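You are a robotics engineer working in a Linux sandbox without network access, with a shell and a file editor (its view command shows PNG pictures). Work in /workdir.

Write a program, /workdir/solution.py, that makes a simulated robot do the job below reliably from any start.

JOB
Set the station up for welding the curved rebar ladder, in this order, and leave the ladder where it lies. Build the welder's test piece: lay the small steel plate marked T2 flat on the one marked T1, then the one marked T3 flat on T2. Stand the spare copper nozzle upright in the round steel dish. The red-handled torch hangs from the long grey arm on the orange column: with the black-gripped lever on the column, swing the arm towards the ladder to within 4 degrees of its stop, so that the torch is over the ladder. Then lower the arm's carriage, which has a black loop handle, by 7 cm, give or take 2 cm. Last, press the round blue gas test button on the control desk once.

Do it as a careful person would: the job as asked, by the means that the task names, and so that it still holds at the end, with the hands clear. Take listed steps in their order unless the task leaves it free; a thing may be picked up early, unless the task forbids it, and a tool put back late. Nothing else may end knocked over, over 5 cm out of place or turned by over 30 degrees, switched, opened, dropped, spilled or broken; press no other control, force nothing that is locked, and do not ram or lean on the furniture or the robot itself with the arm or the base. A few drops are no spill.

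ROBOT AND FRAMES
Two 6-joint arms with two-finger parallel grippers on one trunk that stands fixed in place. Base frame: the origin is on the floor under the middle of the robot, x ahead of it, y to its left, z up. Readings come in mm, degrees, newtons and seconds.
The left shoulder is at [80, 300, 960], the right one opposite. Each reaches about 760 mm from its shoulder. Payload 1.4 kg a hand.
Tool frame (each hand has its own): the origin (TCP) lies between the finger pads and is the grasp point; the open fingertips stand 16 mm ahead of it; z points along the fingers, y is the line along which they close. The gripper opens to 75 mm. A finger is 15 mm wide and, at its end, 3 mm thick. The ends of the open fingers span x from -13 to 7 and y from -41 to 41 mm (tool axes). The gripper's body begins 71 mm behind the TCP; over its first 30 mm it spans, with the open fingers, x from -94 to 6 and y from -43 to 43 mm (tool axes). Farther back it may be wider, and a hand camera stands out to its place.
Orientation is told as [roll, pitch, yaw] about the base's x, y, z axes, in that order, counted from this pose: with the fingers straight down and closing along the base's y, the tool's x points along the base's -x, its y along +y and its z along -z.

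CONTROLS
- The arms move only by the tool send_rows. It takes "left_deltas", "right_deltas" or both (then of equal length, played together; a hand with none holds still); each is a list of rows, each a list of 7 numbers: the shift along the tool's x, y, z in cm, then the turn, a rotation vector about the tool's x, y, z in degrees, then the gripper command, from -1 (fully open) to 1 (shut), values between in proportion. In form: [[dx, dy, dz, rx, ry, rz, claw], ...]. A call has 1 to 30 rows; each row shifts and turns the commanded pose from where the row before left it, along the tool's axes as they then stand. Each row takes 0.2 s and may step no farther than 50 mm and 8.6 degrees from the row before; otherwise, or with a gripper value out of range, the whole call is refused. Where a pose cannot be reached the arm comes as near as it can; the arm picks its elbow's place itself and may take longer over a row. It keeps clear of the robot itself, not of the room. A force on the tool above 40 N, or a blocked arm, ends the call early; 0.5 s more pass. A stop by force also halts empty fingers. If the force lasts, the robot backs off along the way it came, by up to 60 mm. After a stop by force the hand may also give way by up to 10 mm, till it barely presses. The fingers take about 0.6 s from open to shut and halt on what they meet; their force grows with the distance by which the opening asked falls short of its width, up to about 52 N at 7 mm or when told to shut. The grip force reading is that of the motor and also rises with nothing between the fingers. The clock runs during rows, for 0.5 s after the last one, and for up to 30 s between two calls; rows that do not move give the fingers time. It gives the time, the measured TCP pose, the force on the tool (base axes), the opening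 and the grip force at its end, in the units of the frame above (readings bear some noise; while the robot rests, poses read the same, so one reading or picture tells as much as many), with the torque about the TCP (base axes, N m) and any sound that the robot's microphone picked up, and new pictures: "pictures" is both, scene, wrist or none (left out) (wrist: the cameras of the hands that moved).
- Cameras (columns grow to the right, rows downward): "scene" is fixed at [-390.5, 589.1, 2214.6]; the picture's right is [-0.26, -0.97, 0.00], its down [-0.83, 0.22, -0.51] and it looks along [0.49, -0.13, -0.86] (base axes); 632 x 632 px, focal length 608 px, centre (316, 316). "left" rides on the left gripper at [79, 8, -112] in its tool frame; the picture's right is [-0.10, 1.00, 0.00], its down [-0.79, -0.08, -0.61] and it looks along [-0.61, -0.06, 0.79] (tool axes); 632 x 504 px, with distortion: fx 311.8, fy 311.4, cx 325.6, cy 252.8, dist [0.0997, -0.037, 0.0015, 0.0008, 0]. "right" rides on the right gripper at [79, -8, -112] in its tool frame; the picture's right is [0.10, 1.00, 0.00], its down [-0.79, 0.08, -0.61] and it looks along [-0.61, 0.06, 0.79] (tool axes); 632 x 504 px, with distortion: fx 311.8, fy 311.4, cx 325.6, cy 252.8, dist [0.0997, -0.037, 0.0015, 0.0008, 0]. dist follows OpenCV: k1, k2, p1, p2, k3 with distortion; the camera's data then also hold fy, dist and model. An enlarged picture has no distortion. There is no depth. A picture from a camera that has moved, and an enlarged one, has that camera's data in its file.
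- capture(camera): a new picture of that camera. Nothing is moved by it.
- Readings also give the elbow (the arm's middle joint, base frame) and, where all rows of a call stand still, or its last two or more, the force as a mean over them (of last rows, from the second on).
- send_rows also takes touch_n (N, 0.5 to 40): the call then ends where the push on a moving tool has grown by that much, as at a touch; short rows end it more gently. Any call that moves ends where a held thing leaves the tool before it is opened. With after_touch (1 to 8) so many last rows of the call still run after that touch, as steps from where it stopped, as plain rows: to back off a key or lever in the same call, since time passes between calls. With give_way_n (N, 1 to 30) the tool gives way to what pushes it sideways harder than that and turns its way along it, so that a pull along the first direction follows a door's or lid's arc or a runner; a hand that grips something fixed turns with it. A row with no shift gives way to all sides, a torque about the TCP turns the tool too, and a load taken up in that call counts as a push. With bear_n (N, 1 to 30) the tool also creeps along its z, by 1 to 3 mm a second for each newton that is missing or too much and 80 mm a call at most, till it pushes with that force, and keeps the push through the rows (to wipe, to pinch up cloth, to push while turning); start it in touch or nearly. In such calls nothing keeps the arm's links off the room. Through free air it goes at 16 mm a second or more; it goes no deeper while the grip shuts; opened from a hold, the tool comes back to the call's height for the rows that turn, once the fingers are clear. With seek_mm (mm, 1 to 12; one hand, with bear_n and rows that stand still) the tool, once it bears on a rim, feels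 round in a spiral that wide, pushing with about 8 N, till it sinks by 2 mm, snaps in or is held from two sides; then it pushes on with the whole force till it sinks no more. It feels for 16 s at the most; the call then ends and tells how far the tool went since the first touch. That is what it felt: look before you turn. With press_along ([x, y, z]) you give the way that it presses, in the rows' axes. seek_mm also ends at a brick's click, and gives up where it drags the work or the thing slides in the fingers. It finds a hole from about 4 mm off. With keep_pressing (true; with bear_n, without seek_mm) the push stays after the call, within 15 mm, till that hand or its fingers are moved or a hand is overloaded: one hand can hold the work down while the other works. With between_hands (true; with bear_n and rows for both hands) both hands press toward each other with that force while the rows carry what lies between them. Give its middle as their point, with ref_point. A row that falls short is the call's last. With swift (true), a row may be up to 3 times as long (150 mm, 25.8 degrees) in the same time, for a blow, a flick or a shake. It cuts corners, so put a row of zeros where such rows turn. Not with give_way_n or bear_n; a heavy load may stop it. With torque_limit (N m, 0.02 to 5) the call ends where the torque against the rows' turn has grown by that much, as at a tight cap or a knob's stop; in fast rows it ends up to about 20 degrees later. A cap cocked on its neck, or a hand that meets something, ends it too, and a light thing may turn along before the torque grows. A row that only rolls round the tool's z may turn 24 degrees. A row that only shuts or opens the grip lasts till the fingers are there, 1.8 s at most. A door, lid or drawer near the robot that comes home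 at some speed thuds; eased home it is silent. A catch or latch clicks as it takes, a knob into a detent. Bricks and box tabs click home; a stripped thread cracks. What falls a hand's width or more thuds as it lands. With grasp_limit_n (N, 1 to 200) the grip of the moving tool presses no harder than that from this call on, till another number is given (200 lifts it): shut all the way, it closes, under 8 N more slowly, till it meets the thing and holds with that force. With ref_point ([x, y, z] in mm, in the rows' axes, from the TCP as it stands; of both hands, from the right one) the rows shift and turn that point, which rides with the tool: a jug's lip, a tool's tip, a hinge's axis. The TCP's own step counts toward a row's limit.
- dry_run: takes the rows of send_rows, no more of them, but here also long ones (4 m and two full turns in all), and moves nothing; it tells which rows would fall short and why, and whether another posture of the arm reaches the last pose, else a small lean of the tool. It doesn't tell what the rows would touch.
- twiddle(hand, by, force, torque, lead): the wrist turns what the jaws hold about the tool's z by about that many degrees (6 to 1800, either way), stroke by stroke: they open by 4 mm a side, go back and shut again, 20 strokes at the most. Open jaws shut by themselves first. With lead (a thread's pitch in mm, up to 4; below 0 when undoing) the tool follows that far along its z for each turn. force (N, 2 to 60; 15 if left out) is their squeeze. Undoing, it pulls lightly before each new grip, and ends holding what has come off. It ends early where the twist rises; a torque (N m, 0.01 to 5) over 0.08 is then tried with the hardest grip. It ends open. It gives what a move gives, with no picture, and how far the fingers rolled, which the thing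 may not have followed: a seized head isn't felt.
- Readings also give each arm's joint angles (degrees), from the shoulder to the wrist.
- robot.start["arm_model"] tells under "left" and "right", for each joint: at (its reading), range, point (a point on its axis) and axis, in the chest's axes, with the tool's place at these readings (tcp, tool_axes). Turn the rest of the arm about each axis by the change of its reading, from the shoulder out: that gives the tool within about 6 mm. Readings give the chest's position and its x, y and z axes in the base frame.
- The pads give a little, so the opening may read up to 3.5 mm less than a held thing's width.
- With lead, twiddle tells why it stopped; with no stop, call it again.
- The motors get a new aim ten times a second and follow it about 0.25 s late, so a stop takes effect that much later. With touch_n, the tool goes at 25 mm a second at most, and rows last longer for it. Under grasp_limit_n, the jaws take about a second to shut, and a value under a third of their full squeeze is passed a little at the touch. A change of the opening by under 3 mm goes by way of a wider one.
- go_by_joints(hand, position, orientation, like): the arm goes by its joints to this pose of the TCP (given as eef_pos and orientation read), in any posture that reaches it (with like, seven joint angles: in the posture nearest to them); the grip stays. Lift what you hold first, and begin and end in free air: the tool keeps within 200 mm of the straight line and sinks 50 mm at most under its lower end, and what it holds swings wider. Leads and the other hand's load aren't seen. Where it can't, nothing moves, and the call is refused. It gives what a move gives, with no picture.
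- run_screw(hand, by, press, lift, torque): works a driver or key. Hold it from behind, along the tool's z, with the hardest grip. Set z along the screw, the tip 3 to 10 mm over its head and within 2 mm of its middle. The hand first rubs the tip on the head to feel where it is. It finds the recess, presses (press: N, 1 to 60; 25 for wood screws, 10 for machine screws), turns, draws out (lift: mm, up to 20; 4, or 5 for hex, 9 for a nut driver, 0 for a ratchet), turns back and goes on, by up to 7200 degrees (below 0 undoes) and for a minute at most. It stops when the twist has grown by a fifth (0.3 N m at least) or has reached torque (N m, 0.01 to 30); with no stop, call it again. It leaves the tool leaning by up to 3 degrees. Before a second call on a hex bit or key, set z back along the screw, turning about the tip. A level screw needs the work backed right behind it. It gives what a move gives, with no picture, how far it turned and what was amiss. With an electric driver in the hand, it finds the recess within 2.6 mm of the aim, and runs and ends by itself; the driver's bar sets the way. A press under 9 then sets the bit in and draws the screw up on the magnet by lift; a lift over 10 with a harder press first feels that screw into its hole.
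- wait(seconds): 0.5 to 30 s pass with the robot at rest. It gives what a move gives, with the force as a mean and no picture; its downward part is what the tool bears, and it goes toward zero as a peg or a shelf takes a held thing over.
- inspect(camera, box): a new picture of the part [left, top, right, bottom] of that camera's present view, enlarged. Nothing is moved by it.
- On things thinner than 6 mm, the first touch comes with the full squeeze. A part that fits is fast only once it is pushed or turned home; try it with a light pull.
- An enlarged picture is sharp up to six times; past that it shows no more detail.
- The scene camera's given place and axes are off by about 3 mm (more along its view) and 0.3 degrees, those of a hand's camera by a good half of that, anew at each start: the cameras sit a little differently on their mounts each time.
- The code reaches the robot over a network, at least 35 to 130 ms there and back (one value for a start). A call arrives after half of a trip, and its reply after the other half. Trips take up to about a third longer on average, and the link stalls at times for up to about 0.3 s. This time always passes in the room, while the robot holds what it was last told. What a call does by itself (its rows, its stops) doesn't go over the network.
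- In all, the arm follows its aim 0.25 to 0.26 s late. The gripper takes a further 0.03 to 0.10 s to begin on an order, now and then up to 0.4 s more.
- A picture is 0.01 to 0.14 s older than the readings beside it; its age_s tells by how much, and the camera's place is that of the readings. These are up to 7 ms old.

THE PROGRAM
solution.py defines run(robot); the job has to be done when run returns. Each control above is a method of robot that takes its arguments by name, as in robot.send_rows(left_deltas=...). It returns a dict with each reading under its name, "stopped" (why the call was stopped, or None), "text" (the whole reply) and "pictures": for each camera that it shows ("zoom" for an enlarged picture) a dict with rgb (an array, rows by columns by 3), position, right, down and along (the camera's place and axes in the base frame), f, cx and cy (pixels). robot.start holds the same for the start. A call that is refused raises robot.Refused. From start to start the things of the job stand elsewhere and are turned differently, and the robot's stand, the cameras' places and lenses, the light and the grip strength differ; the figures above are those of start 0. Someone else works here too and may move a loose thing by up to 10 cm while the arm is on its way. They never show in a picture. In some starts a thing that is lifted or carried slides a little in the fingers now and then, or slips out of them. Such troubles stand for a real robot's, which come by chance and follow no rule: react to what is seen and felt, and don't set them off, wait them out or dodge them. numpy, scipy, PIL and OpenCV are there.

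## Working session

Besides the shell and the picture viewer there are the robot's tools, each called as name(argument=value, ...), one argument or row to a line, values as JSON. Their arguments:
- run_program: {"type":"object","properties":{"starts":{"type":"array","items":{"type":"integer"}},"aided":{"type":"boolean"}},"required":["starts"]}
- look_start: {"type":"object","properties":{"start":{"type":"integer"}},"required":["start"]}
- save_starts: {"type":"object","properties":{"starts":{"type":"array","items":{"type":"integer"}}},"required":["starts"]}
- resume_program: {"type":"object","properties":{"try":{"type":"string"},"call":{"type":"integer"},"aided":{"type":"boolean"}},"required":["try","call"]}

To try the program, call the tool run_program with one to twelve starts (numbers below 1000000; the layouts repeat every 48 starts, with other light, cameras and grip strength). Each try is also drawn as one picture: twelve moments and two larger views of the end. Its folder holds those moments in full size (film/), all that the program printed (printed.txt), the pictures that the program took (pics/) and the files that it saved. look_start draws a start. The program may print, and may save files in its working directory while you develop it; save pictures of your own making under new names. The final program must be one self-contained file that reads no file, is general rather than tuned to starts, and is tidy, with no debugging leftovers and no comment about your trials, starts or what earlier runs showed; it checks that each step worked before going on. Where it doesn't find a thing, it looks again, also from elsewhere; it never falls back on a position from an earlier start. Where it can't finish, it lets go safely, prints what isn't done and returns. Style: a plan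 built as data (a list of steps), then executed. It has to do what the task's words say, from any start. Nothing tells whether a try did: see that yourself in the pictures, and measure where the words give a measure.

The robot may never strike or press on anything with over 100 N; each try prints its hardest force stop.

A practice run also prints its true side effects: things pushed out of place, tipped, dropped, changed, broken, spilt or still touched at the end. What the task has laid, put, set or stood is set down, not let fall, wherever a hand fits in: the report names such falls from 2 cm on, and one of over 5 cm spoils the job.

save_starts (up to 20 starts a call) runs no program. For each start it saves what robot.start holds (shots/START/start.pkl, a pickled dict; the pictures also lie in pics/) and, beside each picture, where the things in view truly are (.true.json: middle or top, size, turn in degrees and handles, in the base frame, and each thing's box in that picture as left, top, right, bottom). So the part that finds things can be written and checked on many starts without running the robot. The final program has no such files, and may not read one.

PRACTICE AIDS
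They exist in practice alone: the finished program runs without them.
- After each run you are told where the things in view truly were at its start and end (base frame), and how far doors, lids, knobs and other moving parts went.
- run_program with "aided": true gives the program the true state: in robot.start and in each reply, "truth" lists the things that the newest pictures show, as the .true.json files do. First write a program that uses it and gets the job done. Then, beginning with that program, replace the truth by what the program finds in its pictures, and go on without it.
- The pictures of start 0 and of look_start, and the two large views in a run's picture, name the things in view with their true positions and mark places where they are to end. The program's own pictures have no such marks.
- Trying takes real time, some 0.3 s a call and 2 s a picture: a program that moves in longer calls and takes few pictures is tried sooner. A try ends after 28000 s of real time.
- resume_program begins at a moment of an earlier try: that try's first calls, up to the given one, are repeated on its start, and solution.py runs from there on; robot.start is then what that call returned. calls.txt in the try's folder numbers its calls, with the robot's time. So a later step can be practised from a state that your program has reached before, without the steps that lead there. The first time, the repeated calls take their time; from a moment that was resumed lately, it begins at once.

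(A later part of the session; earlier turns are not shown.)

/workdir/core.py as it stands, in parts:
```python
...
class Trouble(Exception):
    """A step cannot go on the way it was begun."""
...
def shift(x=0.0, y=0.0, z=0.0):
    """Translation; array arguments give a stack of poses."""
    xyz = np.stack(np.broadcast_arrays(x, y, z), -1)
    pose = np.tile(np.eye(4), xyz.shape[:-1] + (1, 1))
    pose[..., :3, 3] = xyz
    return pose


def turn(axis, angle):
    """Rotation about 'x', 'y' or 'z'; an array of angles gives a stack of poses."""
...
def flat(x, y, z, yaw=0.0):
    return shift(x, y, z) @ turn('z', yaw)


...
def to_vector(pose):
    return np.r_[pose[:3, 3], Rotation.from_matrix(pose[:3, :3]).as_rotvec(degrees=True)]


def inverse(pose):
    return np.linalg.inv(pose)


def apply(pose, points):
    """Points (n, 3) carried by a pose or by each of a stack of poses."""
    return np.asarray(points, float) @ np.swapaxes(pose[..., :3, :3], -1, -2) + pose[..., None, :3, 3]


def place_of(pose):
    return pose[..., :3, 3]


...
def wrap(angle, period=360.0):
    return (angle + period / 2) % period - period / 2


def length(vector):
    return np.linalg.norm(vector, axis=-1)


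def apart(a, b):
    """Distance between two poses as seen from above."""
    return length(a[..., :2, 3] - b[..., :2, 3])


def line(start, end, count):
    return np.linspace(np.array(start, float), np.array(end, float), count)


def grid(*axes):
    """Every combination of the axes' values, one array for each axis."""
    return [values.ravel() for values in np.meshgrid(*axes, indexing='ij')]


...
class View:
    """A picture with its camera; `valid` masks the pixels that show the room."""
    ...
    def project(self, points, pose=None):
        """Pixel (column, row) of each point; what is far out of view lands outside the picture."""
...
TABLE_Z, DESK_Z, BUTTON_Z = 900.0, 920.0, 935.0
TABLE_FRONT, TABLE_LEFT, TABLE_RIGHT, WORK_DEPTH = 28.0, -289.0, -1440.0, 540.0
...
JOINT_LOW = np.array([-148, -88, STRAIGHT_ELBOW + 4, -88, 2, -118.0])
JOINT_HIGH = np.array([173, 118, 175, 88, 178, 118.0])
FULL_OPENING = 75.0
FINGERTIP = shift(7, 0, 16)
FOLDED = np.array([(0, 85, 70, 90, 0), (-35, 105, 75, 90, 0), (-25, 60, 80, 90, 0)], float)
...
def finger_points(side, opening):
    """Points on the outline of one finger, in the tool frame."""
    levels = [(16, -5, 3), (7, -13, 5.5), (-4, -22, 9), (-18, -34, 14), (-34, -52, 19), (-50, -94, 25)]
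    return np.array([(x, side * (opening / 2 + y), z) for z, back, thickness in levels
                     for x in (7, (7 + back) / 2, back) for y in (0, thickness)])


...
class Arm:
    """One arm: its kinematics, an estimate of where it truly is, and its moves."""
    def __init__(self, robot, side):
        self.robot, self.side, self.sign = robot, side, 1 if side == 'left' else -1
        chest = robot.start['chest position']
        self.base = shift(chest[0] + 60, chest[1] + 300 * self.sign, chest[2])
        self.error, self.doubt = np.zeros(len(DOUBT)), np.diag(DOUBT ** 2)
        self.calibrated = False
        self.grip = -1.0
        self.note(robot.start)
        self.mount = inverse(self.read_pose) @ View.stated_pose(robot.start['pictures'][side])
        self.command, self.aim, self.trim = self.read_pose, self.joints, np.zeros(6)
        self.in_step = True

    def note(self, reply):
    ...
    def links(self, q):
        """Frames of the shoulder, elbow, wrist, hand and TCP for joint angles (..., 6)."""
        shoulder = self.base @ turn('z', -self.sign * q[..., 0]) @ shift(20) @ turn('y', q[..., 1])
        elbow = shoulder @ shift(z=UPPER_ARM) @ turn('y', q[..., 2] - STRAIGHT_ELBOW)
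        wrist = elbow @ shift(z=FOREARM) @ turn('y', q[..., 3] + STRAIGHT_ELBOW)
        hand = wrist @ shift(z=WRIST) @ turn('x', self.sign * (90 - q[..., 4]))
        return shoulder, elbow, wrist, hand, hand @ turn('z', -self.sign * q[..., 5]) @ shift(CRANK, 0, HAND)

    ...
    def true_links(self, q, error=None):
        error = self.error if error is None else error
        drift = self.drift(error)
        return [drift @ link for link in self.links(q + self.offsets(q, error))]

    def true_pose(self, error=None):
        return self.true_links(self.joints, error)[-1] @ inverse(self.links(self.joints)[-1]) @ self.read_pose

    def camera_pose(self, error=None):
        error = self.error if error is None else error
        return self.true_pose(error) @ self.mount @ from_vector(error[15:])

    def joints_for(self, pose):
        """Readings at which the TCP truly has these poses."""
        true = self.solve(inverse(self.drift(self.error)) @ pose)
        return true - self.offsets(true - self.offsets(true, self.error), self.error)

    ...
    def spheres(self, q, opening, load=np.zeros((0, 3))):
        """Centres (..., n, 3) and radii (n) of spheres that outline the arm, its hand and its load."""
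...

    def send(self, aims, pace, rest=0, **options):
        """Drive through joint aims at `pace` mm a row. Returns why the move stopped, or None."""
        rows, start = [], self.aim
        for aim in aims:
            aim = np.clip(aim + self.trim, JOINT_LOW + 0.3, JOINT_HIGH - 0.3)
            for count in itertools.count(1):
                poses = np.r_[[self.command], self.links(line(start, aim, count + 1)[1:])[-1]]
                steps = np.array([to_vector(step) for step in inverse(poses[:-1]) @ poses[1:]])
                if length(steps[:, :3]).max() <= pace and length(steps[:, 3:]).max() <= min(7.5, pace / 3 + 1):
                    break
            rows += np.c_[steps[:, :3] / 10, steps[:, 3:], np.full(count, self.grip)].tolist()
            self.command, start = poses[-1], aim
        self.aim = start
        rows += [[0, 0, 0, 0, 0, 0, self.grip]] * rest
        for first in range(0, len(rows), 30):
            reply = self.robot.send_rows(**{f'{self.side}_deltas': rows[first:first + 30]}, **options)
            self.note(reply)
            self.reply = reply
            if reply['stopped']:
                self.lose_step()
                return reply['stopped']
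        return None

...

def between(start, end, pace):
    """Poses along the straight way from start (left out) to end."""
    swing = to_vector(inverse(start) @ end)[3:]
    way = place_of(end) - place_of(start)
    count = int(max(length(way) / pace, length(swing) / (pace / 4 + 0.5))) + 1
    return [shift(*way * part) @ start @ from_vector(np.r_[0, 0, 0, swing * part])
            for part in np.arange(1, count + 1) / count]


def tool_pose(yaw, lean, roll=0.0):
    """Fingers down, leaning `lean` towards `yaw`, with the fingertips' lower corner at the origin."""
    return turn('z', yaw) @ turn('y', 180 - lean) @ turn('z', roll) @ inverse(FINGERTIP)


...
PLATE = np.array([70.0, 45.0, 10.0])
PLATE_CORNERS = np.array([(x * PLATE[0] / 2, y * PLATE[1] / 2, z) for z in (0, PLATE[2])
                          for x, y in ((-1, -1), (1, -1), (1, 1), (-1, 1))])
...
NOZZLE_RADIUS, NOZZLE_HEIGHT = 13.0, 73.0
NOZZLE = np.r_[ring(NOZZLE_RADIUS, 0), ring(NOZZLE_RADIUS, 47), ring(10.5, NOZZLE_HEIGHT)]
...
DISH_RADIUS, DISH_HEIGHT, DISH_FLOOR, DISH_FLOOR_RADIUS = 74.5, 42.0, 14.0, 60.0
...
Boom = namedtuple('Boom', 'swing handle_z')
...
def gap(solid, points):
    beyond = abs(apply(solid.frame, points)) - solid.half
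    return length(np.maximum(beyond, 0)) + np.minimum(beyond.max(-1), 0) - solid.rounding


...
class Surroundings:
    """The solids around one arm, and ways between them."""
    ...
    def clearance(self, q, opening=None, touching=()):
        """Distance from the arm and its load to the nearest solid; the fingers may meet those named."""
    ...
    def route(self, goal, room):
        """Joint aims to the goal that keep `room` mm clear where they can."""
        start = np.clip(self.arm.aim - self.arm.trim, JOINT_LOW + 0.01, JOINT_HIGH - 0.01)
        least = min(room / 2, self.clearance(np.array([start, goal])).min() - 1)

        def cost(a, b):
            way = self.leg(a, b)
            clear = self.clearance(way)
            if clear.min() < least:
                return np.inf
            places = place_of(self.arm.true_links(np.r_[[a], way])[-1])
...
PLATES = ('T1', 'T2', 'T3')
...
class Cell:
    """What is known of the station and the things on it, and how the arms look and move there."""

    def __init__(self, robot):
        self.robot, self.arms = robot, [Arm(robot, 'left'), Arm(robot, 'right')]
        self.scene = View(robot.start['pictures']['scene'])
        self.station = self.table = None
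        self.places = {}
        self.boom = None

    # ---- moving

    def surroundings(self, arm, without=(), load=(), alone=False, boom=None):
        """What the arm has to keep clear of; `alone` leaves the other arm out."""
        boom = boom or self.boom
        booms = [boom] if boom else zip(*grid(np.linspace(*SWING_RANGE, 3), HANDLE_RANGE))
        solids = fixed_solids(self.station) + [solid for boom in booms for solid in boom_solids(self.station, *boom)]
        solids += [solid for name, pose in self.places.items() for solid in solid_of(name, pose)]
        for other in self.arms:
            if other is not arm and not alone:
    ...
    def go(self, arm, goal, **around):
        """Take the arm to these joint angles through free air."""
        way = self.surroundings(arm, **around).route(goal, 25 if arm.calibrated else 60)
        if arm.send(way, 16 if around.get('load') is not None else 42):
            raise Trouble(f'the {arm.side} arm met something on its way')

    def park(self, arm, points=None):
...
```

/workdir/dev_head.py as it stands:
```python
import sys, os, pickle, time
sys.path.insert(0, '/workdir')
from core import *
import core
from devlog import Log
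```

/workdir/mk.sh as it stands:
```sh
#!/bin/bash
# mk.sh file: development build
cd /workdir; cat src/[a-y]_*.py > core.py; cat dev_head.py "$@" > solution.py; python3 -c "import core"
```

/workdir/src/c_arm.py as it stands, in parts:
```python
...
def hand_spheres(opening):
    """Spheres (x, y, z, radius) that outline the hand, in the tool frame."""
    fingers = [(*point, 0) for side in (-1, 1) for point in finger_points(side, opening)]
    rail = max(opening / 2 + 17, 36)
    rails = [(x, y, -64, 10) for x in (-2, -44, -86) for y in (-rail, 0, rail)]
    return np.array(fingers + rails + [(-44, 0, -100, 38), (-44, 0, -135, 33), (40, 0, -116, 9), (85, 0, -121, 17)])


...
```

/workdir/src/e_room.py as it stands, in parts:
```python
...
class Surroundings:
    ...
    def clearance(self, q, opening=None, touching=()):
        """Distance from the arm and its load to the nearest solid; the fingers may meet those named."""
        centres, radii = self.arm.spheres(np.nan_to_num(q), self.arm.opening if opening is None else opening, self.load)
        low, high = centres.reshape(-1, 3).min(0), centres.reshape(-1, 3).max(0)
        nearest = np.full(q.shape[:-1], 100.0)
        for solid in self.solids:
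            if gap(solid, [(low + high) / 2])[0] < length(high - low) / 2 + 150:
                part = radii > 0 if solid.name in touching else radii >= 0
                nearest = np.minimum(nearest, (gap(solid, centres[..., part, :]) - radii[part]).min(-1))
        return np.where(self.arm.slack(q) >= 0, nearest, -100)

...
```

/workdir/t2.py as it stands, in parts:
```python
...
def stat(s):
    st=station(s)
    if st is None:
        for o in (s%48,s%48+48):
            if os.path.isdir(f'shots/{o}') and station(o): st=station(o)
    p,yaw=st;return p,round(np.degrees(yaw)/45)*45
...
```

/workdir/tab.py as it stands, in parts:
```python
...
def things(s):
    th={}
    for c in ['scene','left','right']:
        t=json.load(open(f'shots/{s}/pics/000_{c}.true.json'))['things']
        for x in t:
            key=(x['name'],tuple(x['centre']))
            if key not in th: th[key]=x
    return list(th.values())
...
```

```bash
cd /workdir && cat > t14.py <<'E'
from core import *
import pickle
np.set_printoptions(linewidth=200,suppress=True)
for run in (2,0,29,13):
    st,zs,log=pickle.load(open(f'runs/006_start{run}/log.pkl','rb'))
    for h in('left','right'):
        L=[(np.array(q,float),np.delete(np.array(r[h+'_joint angles']),2)) for hh,q,r in log if hh==h]
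        if len(L)<3: continue
        Q=np.array([l[0] for l in L]);J=np.array([l[1] for l in L])
        if Q.shape[1]==7: Q=np.delete(Q,2,1)
        d=np.diff(Q,axis=0);lag=(Q-J)[1:]
        o=[]
        for j in range(6):
            p,m=lag[d[:,j]>2,j],lag[d[:,j]<-2,j]
            f=lambda x:f'{x.mean():5.2f}±{x.std():.2f}' if len(x) else '    -     '
            o.append(f(p)+'/'+f(m))
        print(run,h[0],' | '.join(o))
E
python3 t14.py
```

```text
2 l  0.13±0.11/-0.05±0.14 |  0.56±0.35/-0.69±0.12 |  0.07±0.65/-0.31±0.87 |  0.25±0.60/-0.09±0.33 |  0.41±0.16/-0.21±0.16 |  0.43±0.17/-0.39±0.11
2 r  0.16±0.08/-0.25±0.03 |  0.58±0.06/-0.81±0.15 |  0.60±0.20/-0.40±0.13 |  0.17±0.30/-0.44±0.31 |  0.43±0.14/-0.46±0.16 |  0.23±0.12/-0.27±0.18
0 l  0.06±0.11/-0.16±0.36 |  0.38±0.93/-0.48±0.28 |  0.16±0.36/ 0.15±1.84 |  0.08±1.12/-0.14±0.35 |  0.41±0.10/-0.37±0.31 |  0.29±0.19/-0.45±0.33
0 r  0.24±0.20/-0.27±0.10 |  0.73±0.44/-0.70±0.26 |  0.16±0.55/-0.48±1.05 |  0.49±0.62/-0.26±0.25 |  0.28±0.17/-0.37±0.15 |  0.22±0.17/-0.33±0.16
29 l  0.17±0.15/-0.19±0.18 |  0.49±0.26/-0.41±0.19 |  0.35±0.31/-0.32±0.62 |  0.10±0.53/-0.19±0.33 |  0.31±0.11/-0.38±0.18 |  0.31±0.17/-0.44±0.24
29 r  0.15±0.15/-0.07±0.09 |  0.26±0.50/-0.67±0.19 |  0.28±0.38/ 0.30±0.93 |  0.06±0.50/-0.43±0.52 |  0.30±0.11/-0.34±0.09 |  0.23±0.16/-0.44±0.15
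13 r  0.24±0.10/-0.16±0.05 |  0.59±0.13/-0.75±0.12 |  0.34±0.22/-0.66±0.18 |  0.59±0.17/-0.20±0.18 |  0.29±0.10/-0.26±0.15 |  0.34±0.15/-0.36±0.15
```

```bash
cd /workdir && python3 - <<'E'
p='/workdir/src/c_arm.py';s=open(p).read()
a=s.index('    def send(self, aims');b=s.index('def between(start')
s=s[:a]+'''    def send(self, aims, pace, rest=0):
        """Drive through joint aims at `pace` mm a row, leading each joint by its friction."""
        rows = []
        for aim in aims:
            start = self.led_aim()
            self.lead = np.clip(self.lead + 3 * (aim - self.aim), -FRICTION, FRICTION)
            self.aim = aim
            for count in itertools.count(1):
                poses = np.r_[[self.command], self.links(line(start, self.led_aim(), count + 1)[1:])[-1]]
                steps = np.array([to_vector(step) for step in inverse(poses[:-1]) @ poses[1:]])
                if length(steps[:, :3]).max() <= pace and length(steps[:, 3:]).max() <= min(8, pace / 3 + 2):
                    break
            rows += np.c_[steps[:, :3] / 10, steps[:, 3:], np.full(count, self.grip)].tolist()
            self.command = poses[-1]
        rows += [[0, 0, 0, 0, 0, 0, self.grip]] * rest
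        self.heard = ''
        for first in range(0, len(rows), 30):
            reply = self.robot.send_rows(**{f'{self.side}_deltas': rows[first:first + 30]})
            self.note(reply)
            self.heard += str(reply.get('heard', ''))
            if reply['stopped']:
                self.restart()
                raise Trouble(f'the {self.side} arm was stopped: {reply["stopped"]}')

    def led_aim(self):
        return np.clip(self.aim + self.trim + self.lead, JOINT_LOW + 0.3, JOINT_HIGH - 0.3)

    def restart(self):
        """Take the present reading for the commanded pose."""
        self.aim, self.trim, self.lead, self.command = self.joints, np.zeros(6), np.zeros(6), self.read_pose

    def aimed_pose(self):
        return self.true_links(self.aim)[-1]

    def set_opening(self, opening):
        self.grip = float(np.clip(1 - 2 * opening / FULL_OPENING, -1, 1))
        self.send([], 0, rest=2)

    def glide(self, *poses, pace=12):
        """Move the TCP along straight lines through true poses."""
        way = [pose for ends in zip((self.aimed_pose(),) + poses, poses) for pose in between(*ends, pace)]
        aims = self.joints_for(np.array(way))
        if self.slack(aims).min() < -4:
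            raise Trouble(f'the {self.side} hand cannot reach along its way')
        self.send(aims, pace * 1.3 + 8)

    def settle(self, within=1.0):
        """Trim the aim, in free air, until the TCP truly rests where it is aimed."""
        for _ in range(6):
            off = to_vector(inverse(self.aimed_pose()) @ self.true_pose())
            if length(off[:3]) < within and length(off[3:]) < within:
                break
            miss = self.aim - self.joints
            self.trim = np.clip(self.trim + miss, -2.5, 2.5)
            self.lead = np.clip(self.lead + 6 * miss, -FRICTION, FRICTION)
            self.send([self.aim], 25)


'''+s[b:]
s=s.replace('''        self.command, self.aim, self.trim = self.read_pose, self.joints, np.zeros(6)
        self.in_step = True
''','''        self.heard = ''
        self.restart()
''')
s=s.replace("FULL_OPENING = 75.0\n","FRICTION = np.array([0.12, 0.42, 0.32, 0.25, 0.25, 0.22])\nFULL_OPENING = 75.0\n")
open(p,'w').write(s)
p='/workdir/src/e_room.py';s=open(p).read()
s=s.replace("np.clip(self.arm.aim - self.arm.trim, JOINT_LOW","np.clip(self.arm.aim, JOINT_LOW")
open(p,'w').write(s)
p='/workdir/src/f_cell.py';s=open(p).read()
s=s.replace('''        if arm.send(way, 16 if around.get('load') is not None else 42):
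            raise Trouble(f'the {arm.side} arm met something on its way')
''','''        arm.send(way, 45)
''')
open(p,'w').write(s)
E
cat > src/g_planning.py <<'E'


# ---------------------------------------------------------------- choosing how to move a thing

Grips = namedtuple('Grips', 'tool width cost')
Move = namedtuple('Move', 'cost arm grip width goal final')
TIP_GAP, SPARE_OPENING = 1.5, 20.0


def plate_grips():
    """Ways to pinch a plate by its sides or its ends: the tool in the plate's frame."""
    heading, lean, back = grid((0, 90, 180, 270), (-25, -10, 5, 20, 30, 38, 44, 48, 51, 56, 62, 68), (0, 8, 16, 24))
    by_ends = heading % 180 > 0
    keep = ~by_ends | (back < 20)
    ahead = np.interp(lean, (-25, 0, 45, 68), (-9, -6, 2, 9))
    tool = turn('z', heading) @ shift(ahead - back, 0, TIP_GAP) @ tool_pose(0, lean)
    cost = abs(lean - 20) / 10 + np.maximum(lean - 51, 0) / 4 + back ** 2 / 50 + 6 * by_ends
    return Grips(tool[keep], np.where(by_ends, PLATE[0], PLATE[1])[keep], cost[keep])


def nozzle_grips():
    """Ways to pinch the upright nozzle below its taper."""
    heading, lean, height = grid(range(0, 360, 10), (-20, 0, 15, 30, 40, 48, 55, 60, 65, 70), (27, 38))
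    ahead = np.interp(lean, (-20, 0, 50, 70), (-10, -7, 4, 9))
    tool = turn('z', heading) @ shift(ahead, 0, height) @ tool_pose(0, lean)
    return Grips(tool, np.full(len(tool), 2 * NOZZLE_RADIUS), abs(lean - 30) / 10 + (height - 27) / 4)


def hovering(name, pose):
    """Where the hand waits before it closes in on this pose."""
    up, back = (15, 45) if name == 'nozzle' else (26, 16)
    return shift(z=up) @ pose @ shift(z=-back)


def opening_for(width):
    return FULL_OPENING if width < PLATE[1] else min(width + SPARE_OPENING, FULL_OPENING)


def outline_of(name):
    return NOZZLE[::2] if name == 'nozzle' else PLATE_CORNERS


def effort(cell, arm, name, poses, grips, rise=0):
    """The cost of holding the thing at each pose (rows) by each grip (columns); infinite where it cannot be done."""
    tools = poses[:, None] @ grips.tool
    q = arm.joints_for(np.stack([tools, hovering(name, tools), shift(z=rise) @ tools], 2))
    slack = arm.slack(q).min(-1)
    around = cell.surroundings(arm, without=[name], alone=True)
    cost = np.full(slack.shape, np.inf)
    for width in np.unique(grips.width):
        some = (slack > 1) & (grips.width == width)
        if some.any():
            clear = around.clearance(q[some][:, :2], opening_for(width), touching=cell.under(name, poses[0])).min(-1)
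            cost[some] = np.where(clear > 4, np.maximum(16 - clear, 0) / 2 + np.maximum(11 - slack[some], 0) / 2, np.inf)
    return cost


def goals_on(cell, base):
    """Poses in which a thing may be set on the base, and how far each is from the best."""
    pose = cell.places[base]
    if base == 'dish':
        radius, heading, yaw = grid((0, 15, 30), range(0, 360, 45), range(0, 360, 10))
        keep = (radius > 0) | (heading == 0)
        goals = shift(*place_of(pose)) @ turn('z', heading) @ flat(radius, 0, DISH_FLOOR, yaw - heading)
        return goals[keep], radius[keep] ** 2 / 100
    x, y, yaw = np.array([(x, y, yaw) for x, y in ((0, 0), (6, 0), (-6, 0), (0, 5), (0, -5))
                          for yaw in range(0, 360, 6)]).T
    return pose @ flat(x, y, PLATE[2], yaw), abs(wrap(yaw, 180)) ** 0.5 + np.hypot(x, y)


def free_spots(cell, name):
    """Poses on the bare table where the thing may be put down for a while."""
    x, y = grid(np.arange(TABLE_FRONT + 42, 400, 25), np.arange(TABLE_RIGHT + 60, TABLE_LEFT - 60, 25))
    points = apply(cell.station, np.c_[x, y, np.full(len(x), TABLE_Z)])
    room = np.min([gap(solid, points + (0, 0, 5)) for solid in cell.surroundings(None, [name, 'table'], alone=True).solids], 0)
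    points = points[(room > 62) & (cell.table.bare_around(x, y) > 50)]
    return shift(*points.T)


def plan_move(cell, name, base):
    """The next move that brings the thing onto the base, directly or by way of a free spot; None if out of reach."""
    grips = nozzle_grips() if name == 'nozzle' else plate_grips()
    rise = DISH_HEIGHT + 10 if base == 'dish' else 30
    goals, flaws = goals_on(cell, base)
    taking, laying, moves = {}, {}, []
    for arm in cell.arms:
        taking[arm] = grips.cost + effort(cell, arm, name, cell.places[name][None], grips, rise)[0]
        costs = flaws[:, None] + effort(cell, arm, name, goals, grips, rise - goals[0, 2, 3] + TABLE_Z)
        laying[arm] = costs.min(0)
        k = (taking[arm] + laying[arm]).argmin()
        moves.append(Move(taking[arm][k] + laying[arm][k], arm, grips.tool[k], grips.width[k], goals[costs[:, k].argmin()], True))
    if min(move.cost for move in moves) > 25:
        spots = free_spots(cell, name)
        detours = (apart(spots, cell.places[name]) + apart(spots, cell.places[base])) / 100
        reaches = [apart(spots, arm.base) for arm in cell.arms]
        for first, second in itertools.product(range(2), repeat=2):
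            arm, other = cell.arms[first], cell.arms[second]
            if np.isinf(taking[arm]).all() or np.isinf(laying[other]).all():
                continue
            far = np.maximum(reaches[first], reaches[second])
            near = np.argsort(detours + np.maximum(far - 560, 0) / 15)[:8]
            poses = (spots[near, None] @ turn('z', np.arange(0, 360, 15))).reshape(-1, 4, 4)
            there = taking[arm] + effort(cell, arm, name, poses, grips, rise)
            onward = (grips.cost + laying[other] + effort(cell, other, name, poses, grips, rise)).min(1)
            costs = 18 + there + (onward + np.repeat(detours[near], 24))[:, None]
            if costs.size:
                i, k = np.unravel_index(costs.argmin(), costs.shape)
                moves.append(Move(costs[i, k], arm, grips.tool[k], grips.width[k], poses[i], False))
    best = min(moves, key=lambda move: move.cost)
    return best if np.isfinite(best.cost) else None
E
python3 - <<'E'
p='/workdir/src/f_cell.py';s=open(p).read()
s=s.replace('''    # ---- moving
''','''    def under(self, name, pose):
        """What the thing would rest on in this pose."""
        return ['table'] + [other for other, place in self.places.items() if other in PLATES and other != name
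                            and apart(place, pose) < 30 and place[2, 3] < pose[2, 3] - 5]

    # ---- moving
''')
open(p,'w').write(s)
E
./mk.sh e3.py; cat > t15.py <<'E'
from core import *
import pickle,time,sys
from t2 import stat
from tab import things
class Rb: pass
class Tb:
    def bare_around(self,x,y): return np.full(len(x),100.)
def make(s):
    p,yaw=stat(s)
    rb=Rb();rb.start=pickle.load(open(f'shots/{s}/start.pkl','rb'))
    c=Cell(rb);c.station=flat(*p,0,yaw);c.table=Tb();c.boom=Boom(25,1258)
    th=things(s);cs=[t for t in th if 'coupon' in t['name']]
    for n,t in zip(['T2','T1','T3'],cs): c.places[n]=flat(*t['centre'][:2],900,t['yaw'])
    for t in th:
        for n in('nozzle','dish'):
            if n in t['name']: c.places[n]=shift(*t['centre'][:2],900)
    return c
def lean(g): return round(np.degrees(np.arccos(-g[2,2])))
if __name__=='__main__':
  for s in (map(int,sys.argv[1:]) if sys.argv[1:] else range(36)):
    c=make(s if s not in(17,19) else s+48);o=[];t=time.time()
    for n,b in (('T2','T1'),('T3','T2'),('nozzle','dish')):
        for leg in range(3):
            m=plan_move(c,n,b)
            if m is None:
                o.append(n+':NONE');c.places[n]=c.places[b]@shift(z=10);break
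            e=to_vector(inverse(c.places[b])@m.goal)
            o.append(f"{n[:2]}:{m.arm.side[0]}{int(m.width)} L{lean(m.grip)} c{m.cost:.0f}"+(f" y{abs(wrap(e[5],180))*(b!='dish'):.0f} d{length(e[:2]):.0f}" if m.final else ' >>'))
            c.places[n]=m.goal
            if m.final: break
    print(s,' | '.join(o),f'{time.time()-t:.0f}s',flush=True)
E
python3 t15.py
```

```text
bash:  2662 Killed                     python3 t15.py
```

```bash
cd /workdir && python3 - <<'E'
p='/workdir/src/g_planning.py';s=open(p).read()
s=s.replace("grid((0, 90, 180, 270), (-25","grid((0, 90), (-25").replace("by_ends = heading % 180 > 0","by_ends = heading > 0")
s=s.replace('''    heading, lean, height = grid(range(0, 360, 10), (-20, 0, 15, 30, 40, 48, 55, 60, 65, 70), (27, 38))
''','''    lean, height = grid((-20, 0, 15, 30, 40, 48, 55, 60, 65, 70), (27, 38))
''').replace("tool = turn('z', heading) @ shift(ahead, 0, height)","tool = shift(ahead, 0, height)")
s=s.replace('''    taking, laying, moves = {}, {}, []
    for arm in cell.arms:
        taking[arm] = grips.cost + effort(cell, arm, name, cell.places[name][None], grips, rise)[0]
        costs = flaws[:, None] + effort(cell, arm, name, goals, grips, rise - goals[0, 2, 3] + TABLE_Z)
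        laying[arm] = costs.min(0)
        k = (taking[arm] + laying[arm]).argmin()
        moves.append(Move(taking[arm][k] + laying[arm][k], arm, grips.tool[k], grips.width[k], goals[costs[:, k].argmin()], True))
''','''    alike = turn('z', np.arange(0, 360, 10 if name == 'nozzle' else 180))
    taking, laying, turns, moves = {}, {}, {}, []

    def move(cost, arm, k, goal, final):
        return Move(cost, arm, turns[arm][k] @ grips.tool[k], grips.width[k], goal @ inverse(turns[arm][k]), final)

    for arm in cell.arms:
        costs = grips.cost + effort(cell, arm, name, cell.places[name] @ alike, grips, rise)
        taking[arm], turns[arm] = costs.min(0), alike[costs.argmin(0)]
        costs = flaws[:, None] + effort(cell, arm, name, goals, grips, rise - goals[0, 2, 3] + TABLE_Z)
        laying[arm] = costs.min(0)
        k = (taking[arm] + laying[arm]).argmin()
        moves.append(move(taking[arm][k] + laying[arm][k], arm, k, goals[costs[:, k].argmin()], True))
''')
s=s.replace("moves.append(Move(costs[i, k], arm, grips.tool[k], grips.width[k], poses[i], False))","moves.append(move(costs[i, k], arm, k, poses[i], False))")
s=s.replace("if min(move.cost for move in moves) > 25:","if min(m.cost for m in moves) > 25:").replace("key=lambda move: move.cost","key=lambda m: m.cost")
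s=s.replace('''            onward = (grips.cost + laying[other] + effort(cell, other, name, poses, grips, rise)).min(1)
''','''            onward = (grips.cost + laying[other] + effort(cell, other, name, poses, grips, rise)).min(1)
            onward = np.repeat(onward.reshape(len(near), 24 if name == 'nozzle' else 2, -1).min(1, keepdims=True),
                               24 if name == 'nozzle' else 2, 1).ravel()
''')
s=s.replace('''    cost = np.full(slack.shape, np.inf)
''','''    cost = np.full(slack.shape, np.inf)
    askew = abs(q[..., 0, 4] - 90) / 20
''').replace("np.maximum(11 - slack[some], 0) / 2, np.inf)","np.maximum(11 - slack[some], 0) / 2 + askew[some], np.inf)")
s=s.replace("range(0, 360, 6)]).T","range(0, 360, 10)]).T")
open(p,'w').write(s)
p='/workdir/src/e_room.py';s=open(p).read()
s=s.replace('''        centres, radii = self.arm.spheres(np.nan_to_num(q)''','''        if len(q) > 1000:
            return np.concatenate([self.clearance(q[i:i + 1000], opening, touching) for i in range(0, len(q), 1000)])
        centres, radii = self.arm.spheres(np.nan_to_num(q)''')
open(p,'w').write(s)
E
./mk.sh e3.py; timeout 560 python3 t15.py
```

```text
0 T2:l45 L38 c9 y30 d0 | T3:l70 L38 c10 y0 d0 | no:r26 L40 c7 y0 d0 3s
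1 T2:l45 L51 c13 y10 d0 | T3:r70 L20 c35 >> | T3:r45 L38 c4 y0 d0 | no:r26 L48 c8 y0 d0 6s
2 T2:l45 L30 c1 y0 d0 | T3:r45 L48 c11 y40 d0 | no:r26 L30 c6 y0 d0 4s
3 T2:l45 L20 c2 y0 d0 | T3:r45 L20 c1 y0 d0 | no:r26 L40 c7 y0 d0 6s
4 T2:r45 L44 c9 y20 d0 | T3:r70 L38 c13 y20 d0 | no:r26 L65 c15 y0 d0 2s
5 T2:r45 L44 c6 y0 d0 | T3:r45 L20 c1 y0 d0 | no:r26 L48 c8 y0 d0 4s
6 T2:l45 L44 c3 y0 d0 | T3:r45 L44 c7 y0 d0 | no:r26 L60 c9 y0 d0 4s
7 T2:l45 L38 c3 y0 d0 | T3:r45 L44 c5 y0 d0 | no:r26 L70 c14 y0 d0 2s
8 T2:l70 L56 c18 y0 d0 | T3:NONE | no:r26 L40 c7 y0 d0 2s
9 T2:r45 L20 c5 y0 d0 | T3:r45 L20 c5 y0 d0 | no:r26 L40 c7 y0 d0 4s
10 T2:l45 L44 c10 y20 d0 | T3:r45 L38 c4 y0 d0 | nozzle:NONE 3s
11 T2:r45 L20 c7 y30 d0 | T3:r45 L20 c3 y0 d0 | no:r26 L48 c8 y0 d0 3s
12 T2:l45 L48 c5 y0 d0 | T3:l45 L48 c4 y0 d0 | no:r26 L55 c9 y0 d0 2s
13 T2:r45 L20 c1 y0 d0 | T3:r45 L20 c1 y0 d0 | no:r26 L40 c7 y0 d0 3s
14 T2:l70 L48 c16 y30 d0 | T3:r45 L30 c2 y0 d0 | no:r26 L48 c8 y0 d0 3s
15 T2:r45 L20 c1 y0 d0 | T3:r45 L20 c1 y0 d0 | no:r26 L30 c6 y0 d0 4s
16 T2:r45 L20 c6 y0 d0 | T3:r45 L20 c5 y0 d0 | no:r26 L30 c6 y0 d0 4s
17 T2:l45 L30 c3 y0 d0 | T3:r45 L30 c4 y0 d0 | no:r26 L55 c9 y0 d0 4s
18 T2:NONE | T3:r70 L38 c15 y0 d0 | no:r26 L55 c14 y0 d0 2s
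19 T2:r45 L20 c1 y0 d0 | T3:r45 L20 c2 y0 d0 | no:r26 L48 c8 y0 d0 3s
20 T2:l70 L48 c12 y0 d0 | T3:r70 L51 c22 y10 d0 | no:r26 L48 c8 y0 d0 2s
21 T2:l70 L48 c12 y0 d0 | T3:l45 L48 c10 y20 d0 | no:r26 L30 c6 y0 d0 3s
22 T2:l45 L38 c4 y0 d0 | T3:r70 L48 c11 y0 d0 | no:r26 L60 c9 y0 d0 2s
23 T2:l70 L62 c48 >> | T2:r45 L68 c12 y0 d0 | T3:r45 L62 c9 y0 d0 | no:r26 L65 c10 y0 d0 2s
24 T2:l45 L48 c5 y0 d0 | T3:l45 L44 c6 y0 d0 | no:r26 L40 c7 y0 d0 4s
25 T2:r70 L30 c7 y0 d0 | T3:r45 L20 c5 y0 d0 | no:r26 L30 c6 y0 d0 4s
26 T2:l45 L44 c10 y40 d0 | T3:l45 L44 c5 y0 d0 | no:r26 L40 c7 y0 d0 2s
27 T2:NONE | T3:NONE | no:r26 L48 c8 y0 d0 1s
28 T2:r45 L48 c13 y50 d0 | T3:NONE | no:r26 L60 c10 y0 d0 2s
29 T2:l45 L30 c4 y0 d0 | T3:r45 L38 c3 y0 d0 | no:r26 L30 c6 y0 d0 4s
30 T2:l45 L44 c4 y0 d0 | T3:l70 L44 c19 y80 d0 | no:r26 L40 c7 y0 d0 2s
31 T2:r70 L20 c7 y0 d0 | T3:r45 L20 c1 y0 d0 | no:r26 L30 c6 y0 d0 4s
32 T2:l70 L51 c25 y30 d0 | T3:r45 L30 c2 y0 d0 | no:r26 L60 c9 y0 d0 3s
33 T2:l70 L51 c41 >> | T2:r45 L48 c5 y0 d0 | T3:r45 L48 c6 y0 d0 | no:r26 L40 c7 y0 d0 4s
34 T2:l45 L44 c4 y0 d0 | T3:r45 L30 c11 y30 d0 | no:r26 L40 c7 y0 d0 3s
35 T2:l45 L38 c3 y0 d0 | T3:r70 L44 c10 y0 d0 | no:r26 L55 c8 y0 d0 2s
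```

```bash
cd /workdir && cat > t16.py <<'E'
from t15 import *
np.set_printoptions(linewidth=200,suppress=True,precision=0)
def why(s,n,pre=None):
    c=make(s)
    if pre: c.places[pre[0]]=c.places[pre[1]]@shift(z=10)
    print('==',s,n,{k:to_vector(v)[[0,1,5]].round().tolist() for k,v in c.places.items()})
    g=nozzle_grips() if n=='nozzle' else plate_grips()
    alike=turn('z',np.arange(0,360,10 if n=='nozzle' else 180))
    for arm in c.arms:
        tools=(c.places[n]@alike)[:,None]@g.tool
        q=arm.joints_for(np.stack([tools,hovering(n,tools),shift(z=52 if n=='nozzle' else 30)@tools],2));sl=arm.slack(q)
        ok=np.argwhere(sl[...,0]>1);out=[]
        for i,k in ok:
            ar=c.surroundings(arm,[n],alone=True);best={}
            for so in ar.solids:
                best[so.name]=min(best.get(so.name,100),Surroundings(arm,[so]).clearance(q[i,k,:1],opening_for(g.width[k]),['table']).min())
            b=min(best,key=best.get);out.append((best[b],b,lean(tools[i,k]),int(g.width[k]),sl[i,k].round().tolist(),int(q[i,k,0,4]),int(g.tool[k][2,3])))
        out.sort(reverse=True)
        for o in out[:4]: print(arm.side,round(o[0]),o[1:])
why(8,'T3',('T2','T1'));why(10,'nozzle');why(18,'T2');why(28,'T3',('T2','T1'));why(27,'T2');why(27,'T1')
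E
python3 t16.py
```

```text
== 8 T3 {'T2': [622.0, -111.0, -121.0], 'T1': [622.0, -111.0, -121.0], 'T3': [634.0, -190.0, -180.0], 'nozzle': [521.0, -482.0, 0.0], 'dish': [598.0, -335.0, 0.0]}
right 3 ('T2', 48, 45, [68.0, 66.0, 63.0], 100, 17)
right 3 ('T2', 51, 45, [72.0, 71.0, 68.0], 100, 17)
right 2 ('T2', 56, 45, [76.0, 76.0, 75.0], 101, 16)
right 2 ('T2', 44, 45, [61.0, 59.0, 56.0], 99, 17)
== 10 nozzle {'T2': [560.0, 104.0, 111.0], 'T1': [556.0, -47.0, 18.0], 'T3': [540.0, -172.0, -129.0], 'nozzle': [719.0, -464.0, 0.0], 'dish': [566.0, -447.0, 0.0]}
right 8 ('table', 65, 26, [10.0, 27.0, -90.0], 129, 51)
right -3 ('table', 65, 26, [14.0, 30.0, -90.0], 129, 40)
right -5 ('dish', 65, 26, [31.0, 45.0, 17.0], 118, 40)
right -5 ('dish', 65, 26, [29.0, 43.0, 12.0], 118, 51)
== 18 T2 {'T2': [700.0, 105.0, 128.0], 'T1': [593.0, -45.0, -82.0], 'T3': [654.0, -290.0, 106.0], 'nozzle': [649.0, -524.0, 0.0], 'dish': [690.0, -416.0, 0.0]}
left -4 ('table', 56, 45, [15.0, 12.0, -90.0], 55, 16)
left -4 ('table', 56, 45, [21.0, 19.0, 9.0], 55, 16)
left -4 ('table', 56, 45, [5.0, -1.0, -90.0], 56, 16)
left -20 ('table', 62, 45, [36.0, 36.0, 31.0], 51, 15)
== 28 T3 {'T2': [673.0, -101.0, -95.0], 'T1': [673.0, -101.0, -95.0], 'T3': [646.0, -197.0, 130.0], 'nozzle': [702.0, -527.0, 0.0], 'dish': [492.0, -328.0, 0.0]}
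right 2 ('dish', 38, 70, [29.0, 22.0, 18.0], 69, 18)
right 2 ('dish', 38, 70, [18.0, 5.0, -90.0], 69, 18)
right 2 ('dish', 38, 70, [24.0, 16.0, 10.0], 69, 18)
right -4 ('table', 56, 45, [7.0, -90.0, -90.0], 142, 16)
== 27 T2 {'T2': [730.0, 233.0, 62.0], 'T1': [674.0, 76.0, -148.0], 'T3': [731.0, -37.0, 69.0], 'nozzle': [642.0, -474.0, 0.0], 'dish': [625.0, -234.0, 0.0]}
left 10 ('table', 51, 70, [15.0, 13.0, -90.0], 69, 17)
left -4 ('table', 56, 70, [32.0, 32.0, 25.0], 67, 16)
left -4 ('table', 56, 70, [27.0, 27.0, 18.0], 67, 16)
left -4 ('table', 56, 70, [20.0, 21.0, 8.0], 68, 16)
== 27 T1 {'T2': [730.0, 233.0, 62.0], 'T1': [674.0, 76.0, -148.0], 'T3': [731.0, -37.0, 69.0], 'nozzle': [642.0, -474.0, 0.0], 'dish': [625.0, -234.0, 0.0]}
left -4 ('table', 56, 70, [24.0, 21.0, 14.0], 53, 16)
left -4 ('table', 56, 70, [19.0, 16.0, 4.0], 53, 16)
left -4 ('table', 56, 70, [12.0, 8.0, -90.0], 53, 16)
left -20 ('table', 62, 70, [38.0, 37.0, 32.0], 49, 15)
right -4 ('table', 56, 45, [8.0, 13.0, -90.0], 89, 16)
right -20 ('table', 62, 45, [24.0, 29.0, 17.0], 89, 15)
right -20 ('table', 62, 45, [31.0, 34.0, 25.0], 89, 15)
right -20 ('table', 62, 45, [16.0, 22.0, 3.0], 89, 15)
```

```bash
cd /workdir && df -h . | tail -1 && cat > src/g_planning.py <<'E'


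# ---------------------------------------------------------------- choosing how to move a thing

Grips = namedtuple('Grips', 'tool opening cost')
Move = namedtuple('Move', 'cost arm tool opening spot')
TIP_GAP = 1.5


def plate_grips():
    """Ways to pinch a plate by its sides or by its ends: the tool in the plate's frame."""
    opening, lean, back = grid((56, 66, FULL_OPENING), (-25, -10, 5, 20, 28, 35, 40, 44, 48, 51, 53.5, 57, 62, 68),
                               (0, 7, 14, 20, 25))
    by_ends = opening > PLATE[0]
    keep = ~by_ends | (back < 20)
    ahead = np.interp(lean, (-25, 0, 45, 68), (-9, -6, 2, 9))
    tool = turn('z', 90 * by_ends) @ shift(ahead - back, 0, TIP_GAP) @ tool_pose(0, lean)
    cost = abs(lean - 20) / 10 + np.maximum(lean - 51, 0) / 3 + back ** 2 / 50 + 6 * by_ends + 2 * (opening < 60)
    return Grips(tool[keep], opening[keep], cost[keep])


def nozzle_grips():
    """Ways to pinch the upright nozzle."""
    lean, height = grid((-20, 0, 15, 30, 40, 48, 55, 60, 65, 70), (27, 38, 48))
    tool = shift(np.interp(lean, (-20, 0, 50, 70), (-10, -7, 4, 9)), 0, height) @ tool_pose(0, lean)
    return Grips(tool, np.full(len(tool), 60), abs(lean - 30) / 10 + (height - 27) ** 2 / 50)


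def hovering(name, tool, laden):
    """Where the hand waits before it closes in on this pose, or after it leaves it."""
    up, back = [(26, 16), (26, 6), (15, 45), (40, 12)][2 * (name == 'nozzle') + laden]
    return shift(z=up) @ tool @ shift(z=-back)


def effort(cell, arm, name, poses, grips):
    """The cost of holding the thing at each pose (rows) by each grip (columns); infinite where it cannot be done."""
    tools = poses[:, None] @ grips.tool
    q = arm.joints_for(np.stack([tools, hovering(name, tools, False), hovering(name, tools, True)], 2))
    slack = arm.slack(q).min(-1)
    around = cell.surroundings(arm, without=[name], alone=True)
    cost = np.maximum(11 - slack, 0) / 2 + np.nan_to_num(abs(q[..., 0, 4] - 90)) / 20
    clear = np.zeros(slack.shape)
    for opening in np.unique(grips.opening):
        some = (slack > 1) & (grips.opening == opening)
        if some.any():
            clear[some] = around.clearance(q[some][:, :2], opening, touching=cell.under(name, poses[0])).min(-1)
    return np.where(clear > 3, cost + np.maximum(14 - clear, 0) / 2, np.inf)


def goals_on(cell, base):
    """Poses in which a thing may be set on the base, and how far each is from the best."""
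    pose = cell.places[base]
    if base == 'dish':
        radius, heading, yaw = grid((0, 15, 30), range(0, 360, 45), range(0, 360, 10))
        keep = (radius > 0) | (heading == 0)
        goals = shift(*place_of(pose)) @ turn('z', heading) @ flat(radius, 0, DISH_FLOOR, yaw - heading)
        return goals[keep], radius[keep] ** 2 / 100
    x, y, yaw = np.array([(x, y, yaw) for x, y in ((0, 0), (6, 0), (-6, 0), (0, 5), (0, -5))
                          for yaw in range(0, 360, 10)]).T
    return pose @ flat(x, y, PLATE[2], yaw), abs(wrap(yaw, 180)) ** 0.5 + np.hypot(x, y)


def free_spots(cell, name):
    """Places on the bare table where the thing may be put down for a while."""
    x, y = grid(np.arange(TABLE_FRONT + 38, 400, 20), np.arange(TABLE_RIGHT + 60, TABLE_LEFT - 60, 20))
    points = apply(cell.station, np.c_[x, y, np.full(len(x), TABLE_Z)])
    solids = cell.surroundings(None, without=[name, 'table'], alone=True).solids
    room = np.min([gap(solid, points + (0, 0, 5)) for solid in solids], 0)
    return shift(*points[(room > 58) & (cell.table.bare_around(x, y) > 48)].T)


def plan_move(cell, name, base):
    """The next move that brings the thing onto the base, or first to a free spot; None if it is out of reach."""
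    grips = nozzle_grips() if name == 'nozzle' else plate_grips()
    alike = turn('z', np.arange(0, 360, 10 if name == 'nozzle' else 180))
    goals, flaws = goals_on(cell, base)
    taking, laying, tools, moves = {}, {}, {}, []
    for arm in cell.arms:
        costs = grips.cost + effort(cell, arm, name, cell.places[name] @ alike, grips)
        taking[arm], tools[arm] = costs.min(0), alike[costs.argmin(0)] @ grips.tool
        laying[arm] = (flaws[:, None] + effort(cell, arm, name, goals, grips)).min(0)
        k = (taking[arm] + laying[arm]).argmin()
        moves.append(Move(taking[arm][k] + laying[arm][k], arm, tools[arm][k], grips.opening[k], None))
    if min(move.cost for move in moves) > 28:
        spots = free_spots(cell, name)
        detours = (apart(spots, cell.places[name]) + apart(spots, cell.places[base])) / 100
        for first, second in itertools.product(cell.arms, repeat=2):
            if np.isinf(taking[first]).all() or np.isinf(laying[second]).all():
                continue
            far = np.maximum(apart(spots, first.base), apart(spots, second.base))
            for i in np.argsort(detours + np.maximum(far - 560, 0) / 15)[:24:3]:
                poses = spots[i] @ turn('z', np.arange(0, 360, 15))
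                onward = (grips.cost + laying[second] + effort(cell, second, name, poses, grips)).min(1)
                onward = np.full(24, onward.min()) if name == 'nozzle' else np.minimum(onward, np.roll(onward, 12))
                costs = 20 + detours[i] + taking[first] + effort(cell, first, name, poses, grips) + onward[:, None]
                j, k = np.unravel_index(costs.argmin(), costs.shape)
                spot = poses[j] @ grips.tool[k] @ inverse(tools[first][k])
                moves.append(Move(costs[j, k], first, tools[first][k], grips.opening[k], spot))
    best = min(moves, key=lambda move: move.cost)
    return best if np.isfinite(best.cost) else None


def best_goal(cell, arm, name, goals, flaws, tool, opening):
    """The goal that suits the hand's present hold best, or None if it reaches none."""
    costs = flaws + effort(cell, arm, name, goals, Grips(tool[None], np.array([opening]), 0))[:, 0]
    return goals[costs.argmin()] if np.isfinite(costs).any() else None
E
python3 - <<'E'
p='/workdir/src/c_arm.py';s=open(p).read()
s=s.replace("(40, 0, -116, 9), (85, 0, -121, 17)])","(40, 0, -116, 9)] + camera)")
s=s.replace("    return np.array(fingers + rails","    camera = [(x, y, z, 5) for x, z in ((84, -108), (94, -122), (66, -140)) for y in (-22, 22)]\n    return np.array(fingers + rails")
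open(p,'w').write(s)
p='/workdir/t15.py';s=open(p).read()
a=s.index("            e=to_vector");b=s.index("    print(s,")
s=s[:a]+'''            goal=m.spot if m.spot is not None else best_goal(c,m.arm,n,*goals_on(c,b),m.tool,m.opening)
            e=to_vector(inverse(c.places[b])@goal)
            o.append(f"{n[:2]}:{m.arm.side[0]}{int(m.opening)} L{lean(m.tool)} c{m.cost:.0f}"+(f" y{abs(wrap(e[5],180))*(b!='dish'):.0f} d{length(e[:2]):.0f}" if m.spot is None else ' >>'))
            c.places[n]=goal
            if m.spot is None: break
'''+s[b:]
open(p,'w').write(s)
E
./mk.sh e3.py; timeout 560 python3 t15.py 1 4 7 8 10 14 18 20 23 27 28 30 32 33
```

```text
/dev/vda        252G  2.2G   79G   3% /
1 T2:l66 L51 c11 y20 d0 | T3:r75 L20 c37 >> | T3:r66 L40 c5 y0 d0 | no:r60 L48 c7 y0 d0 12s
4 T2:r66 L44 c9 y20 d0 | T3:r75 L40 c13 y10 d0 | no:r60 L60 c9 y0 d0 3s
7 T2:l66 L35 c3 y0 d0 | T3:r66 L44 c5 y0 d0 | no:r60 L65 c9 y0 d0 5s
8 T2:l75 L57 c16 y0 d0 | T3:r56 L44 c12 y0 d0 | no:r60 L40 c6 y0 d0 3s
10 T2:l66 L44 c10 y20 d0 | T3:r66 L35 c3 y0 d0 | no:r60 L70 c18 y0 d0 5s
14 T2:l75 L48 c16 y30 d0 | T3:r66 L28 c2 y0 d0 | no:r60 L48 c7 y0 d0 5s
18 T2:NONE | T3:r75 L40 c14 y0 d0 | no:r60 L60 c11 y0 d0 3s
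20 T2:l75 L51 c12 y0 d0 | T3:r75 L54 c20 y10 d0 | no:r60 L48 c7 y0 d0 3s
23 T2:l75 L62 c49 >> | T2:r66 L62 c10 y0 d0 | T3:r66 L62 c10 y0 d0 | no:r60 L65 c8 y0 d0 4s
27 T2:l75 L54 c20 y10 d0 | T3:NONE | no:r60 L48 c7 y0 d0 2s
28 T2:r75 L51 c12 y0 d0 | T3:NONE | no:r60 L60 c8 y0 d0 3s
30 T2:l66 L44 c4 y0 d0 | T3:l66 L54 c14 y0 d0 | no:r60 L40 c6 y0 d0 3s
32 T2:l75 L51 c19 y30 d0 | T3:r66 L28 c2 y0 d0 | no:r60 L60 c8 y0 d0 5s
33 T2:l75 L51 c39 >> | T2:r66 L48 c5 y0 d0 | T3:r66 L48 c6 y0 d0 | no:r60 L40 c6 y0 d0 5s
```

```bash
cd /workdir && sed -i 's/for y in (-22, 22)\]$/for y in (-26, 26)] + [(72, 0, -122, 18)]/' src/c_arm.py && ./mk.sh e3.py && cat > t17.py <<'E'
from core import *
import pickle
class Rb: pass
ims=[]
for s,h in((0,'left'),(2,'right')):
    rb=Rb();rb.start=pickle.load(open(f'shots/{s}/start.pkl','rb'));a=Arm(rb,h)
    v=View(rb.start['pictures'][h],a.camera_pose())
    im=cv2.resize(v.rgb[220:400,170:490],None,fx=3,fy=3,interpolation=cv2.INTER_CUBIC)
    for side in(-1,1):
        for p in (v.project(apply(a.true_pose(),finger_points(side,a.opening)))-(170,220)+.5)*3: cv2.circle(im,tuple(p.astype(int).tolist()),2,(255,0,0),-1)
    ims.append(im)
cv2.imwrite('v/f.png',np.vstack(ims)[...,::-1])
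E
python3 t17.py
```

```text
(no output)
```

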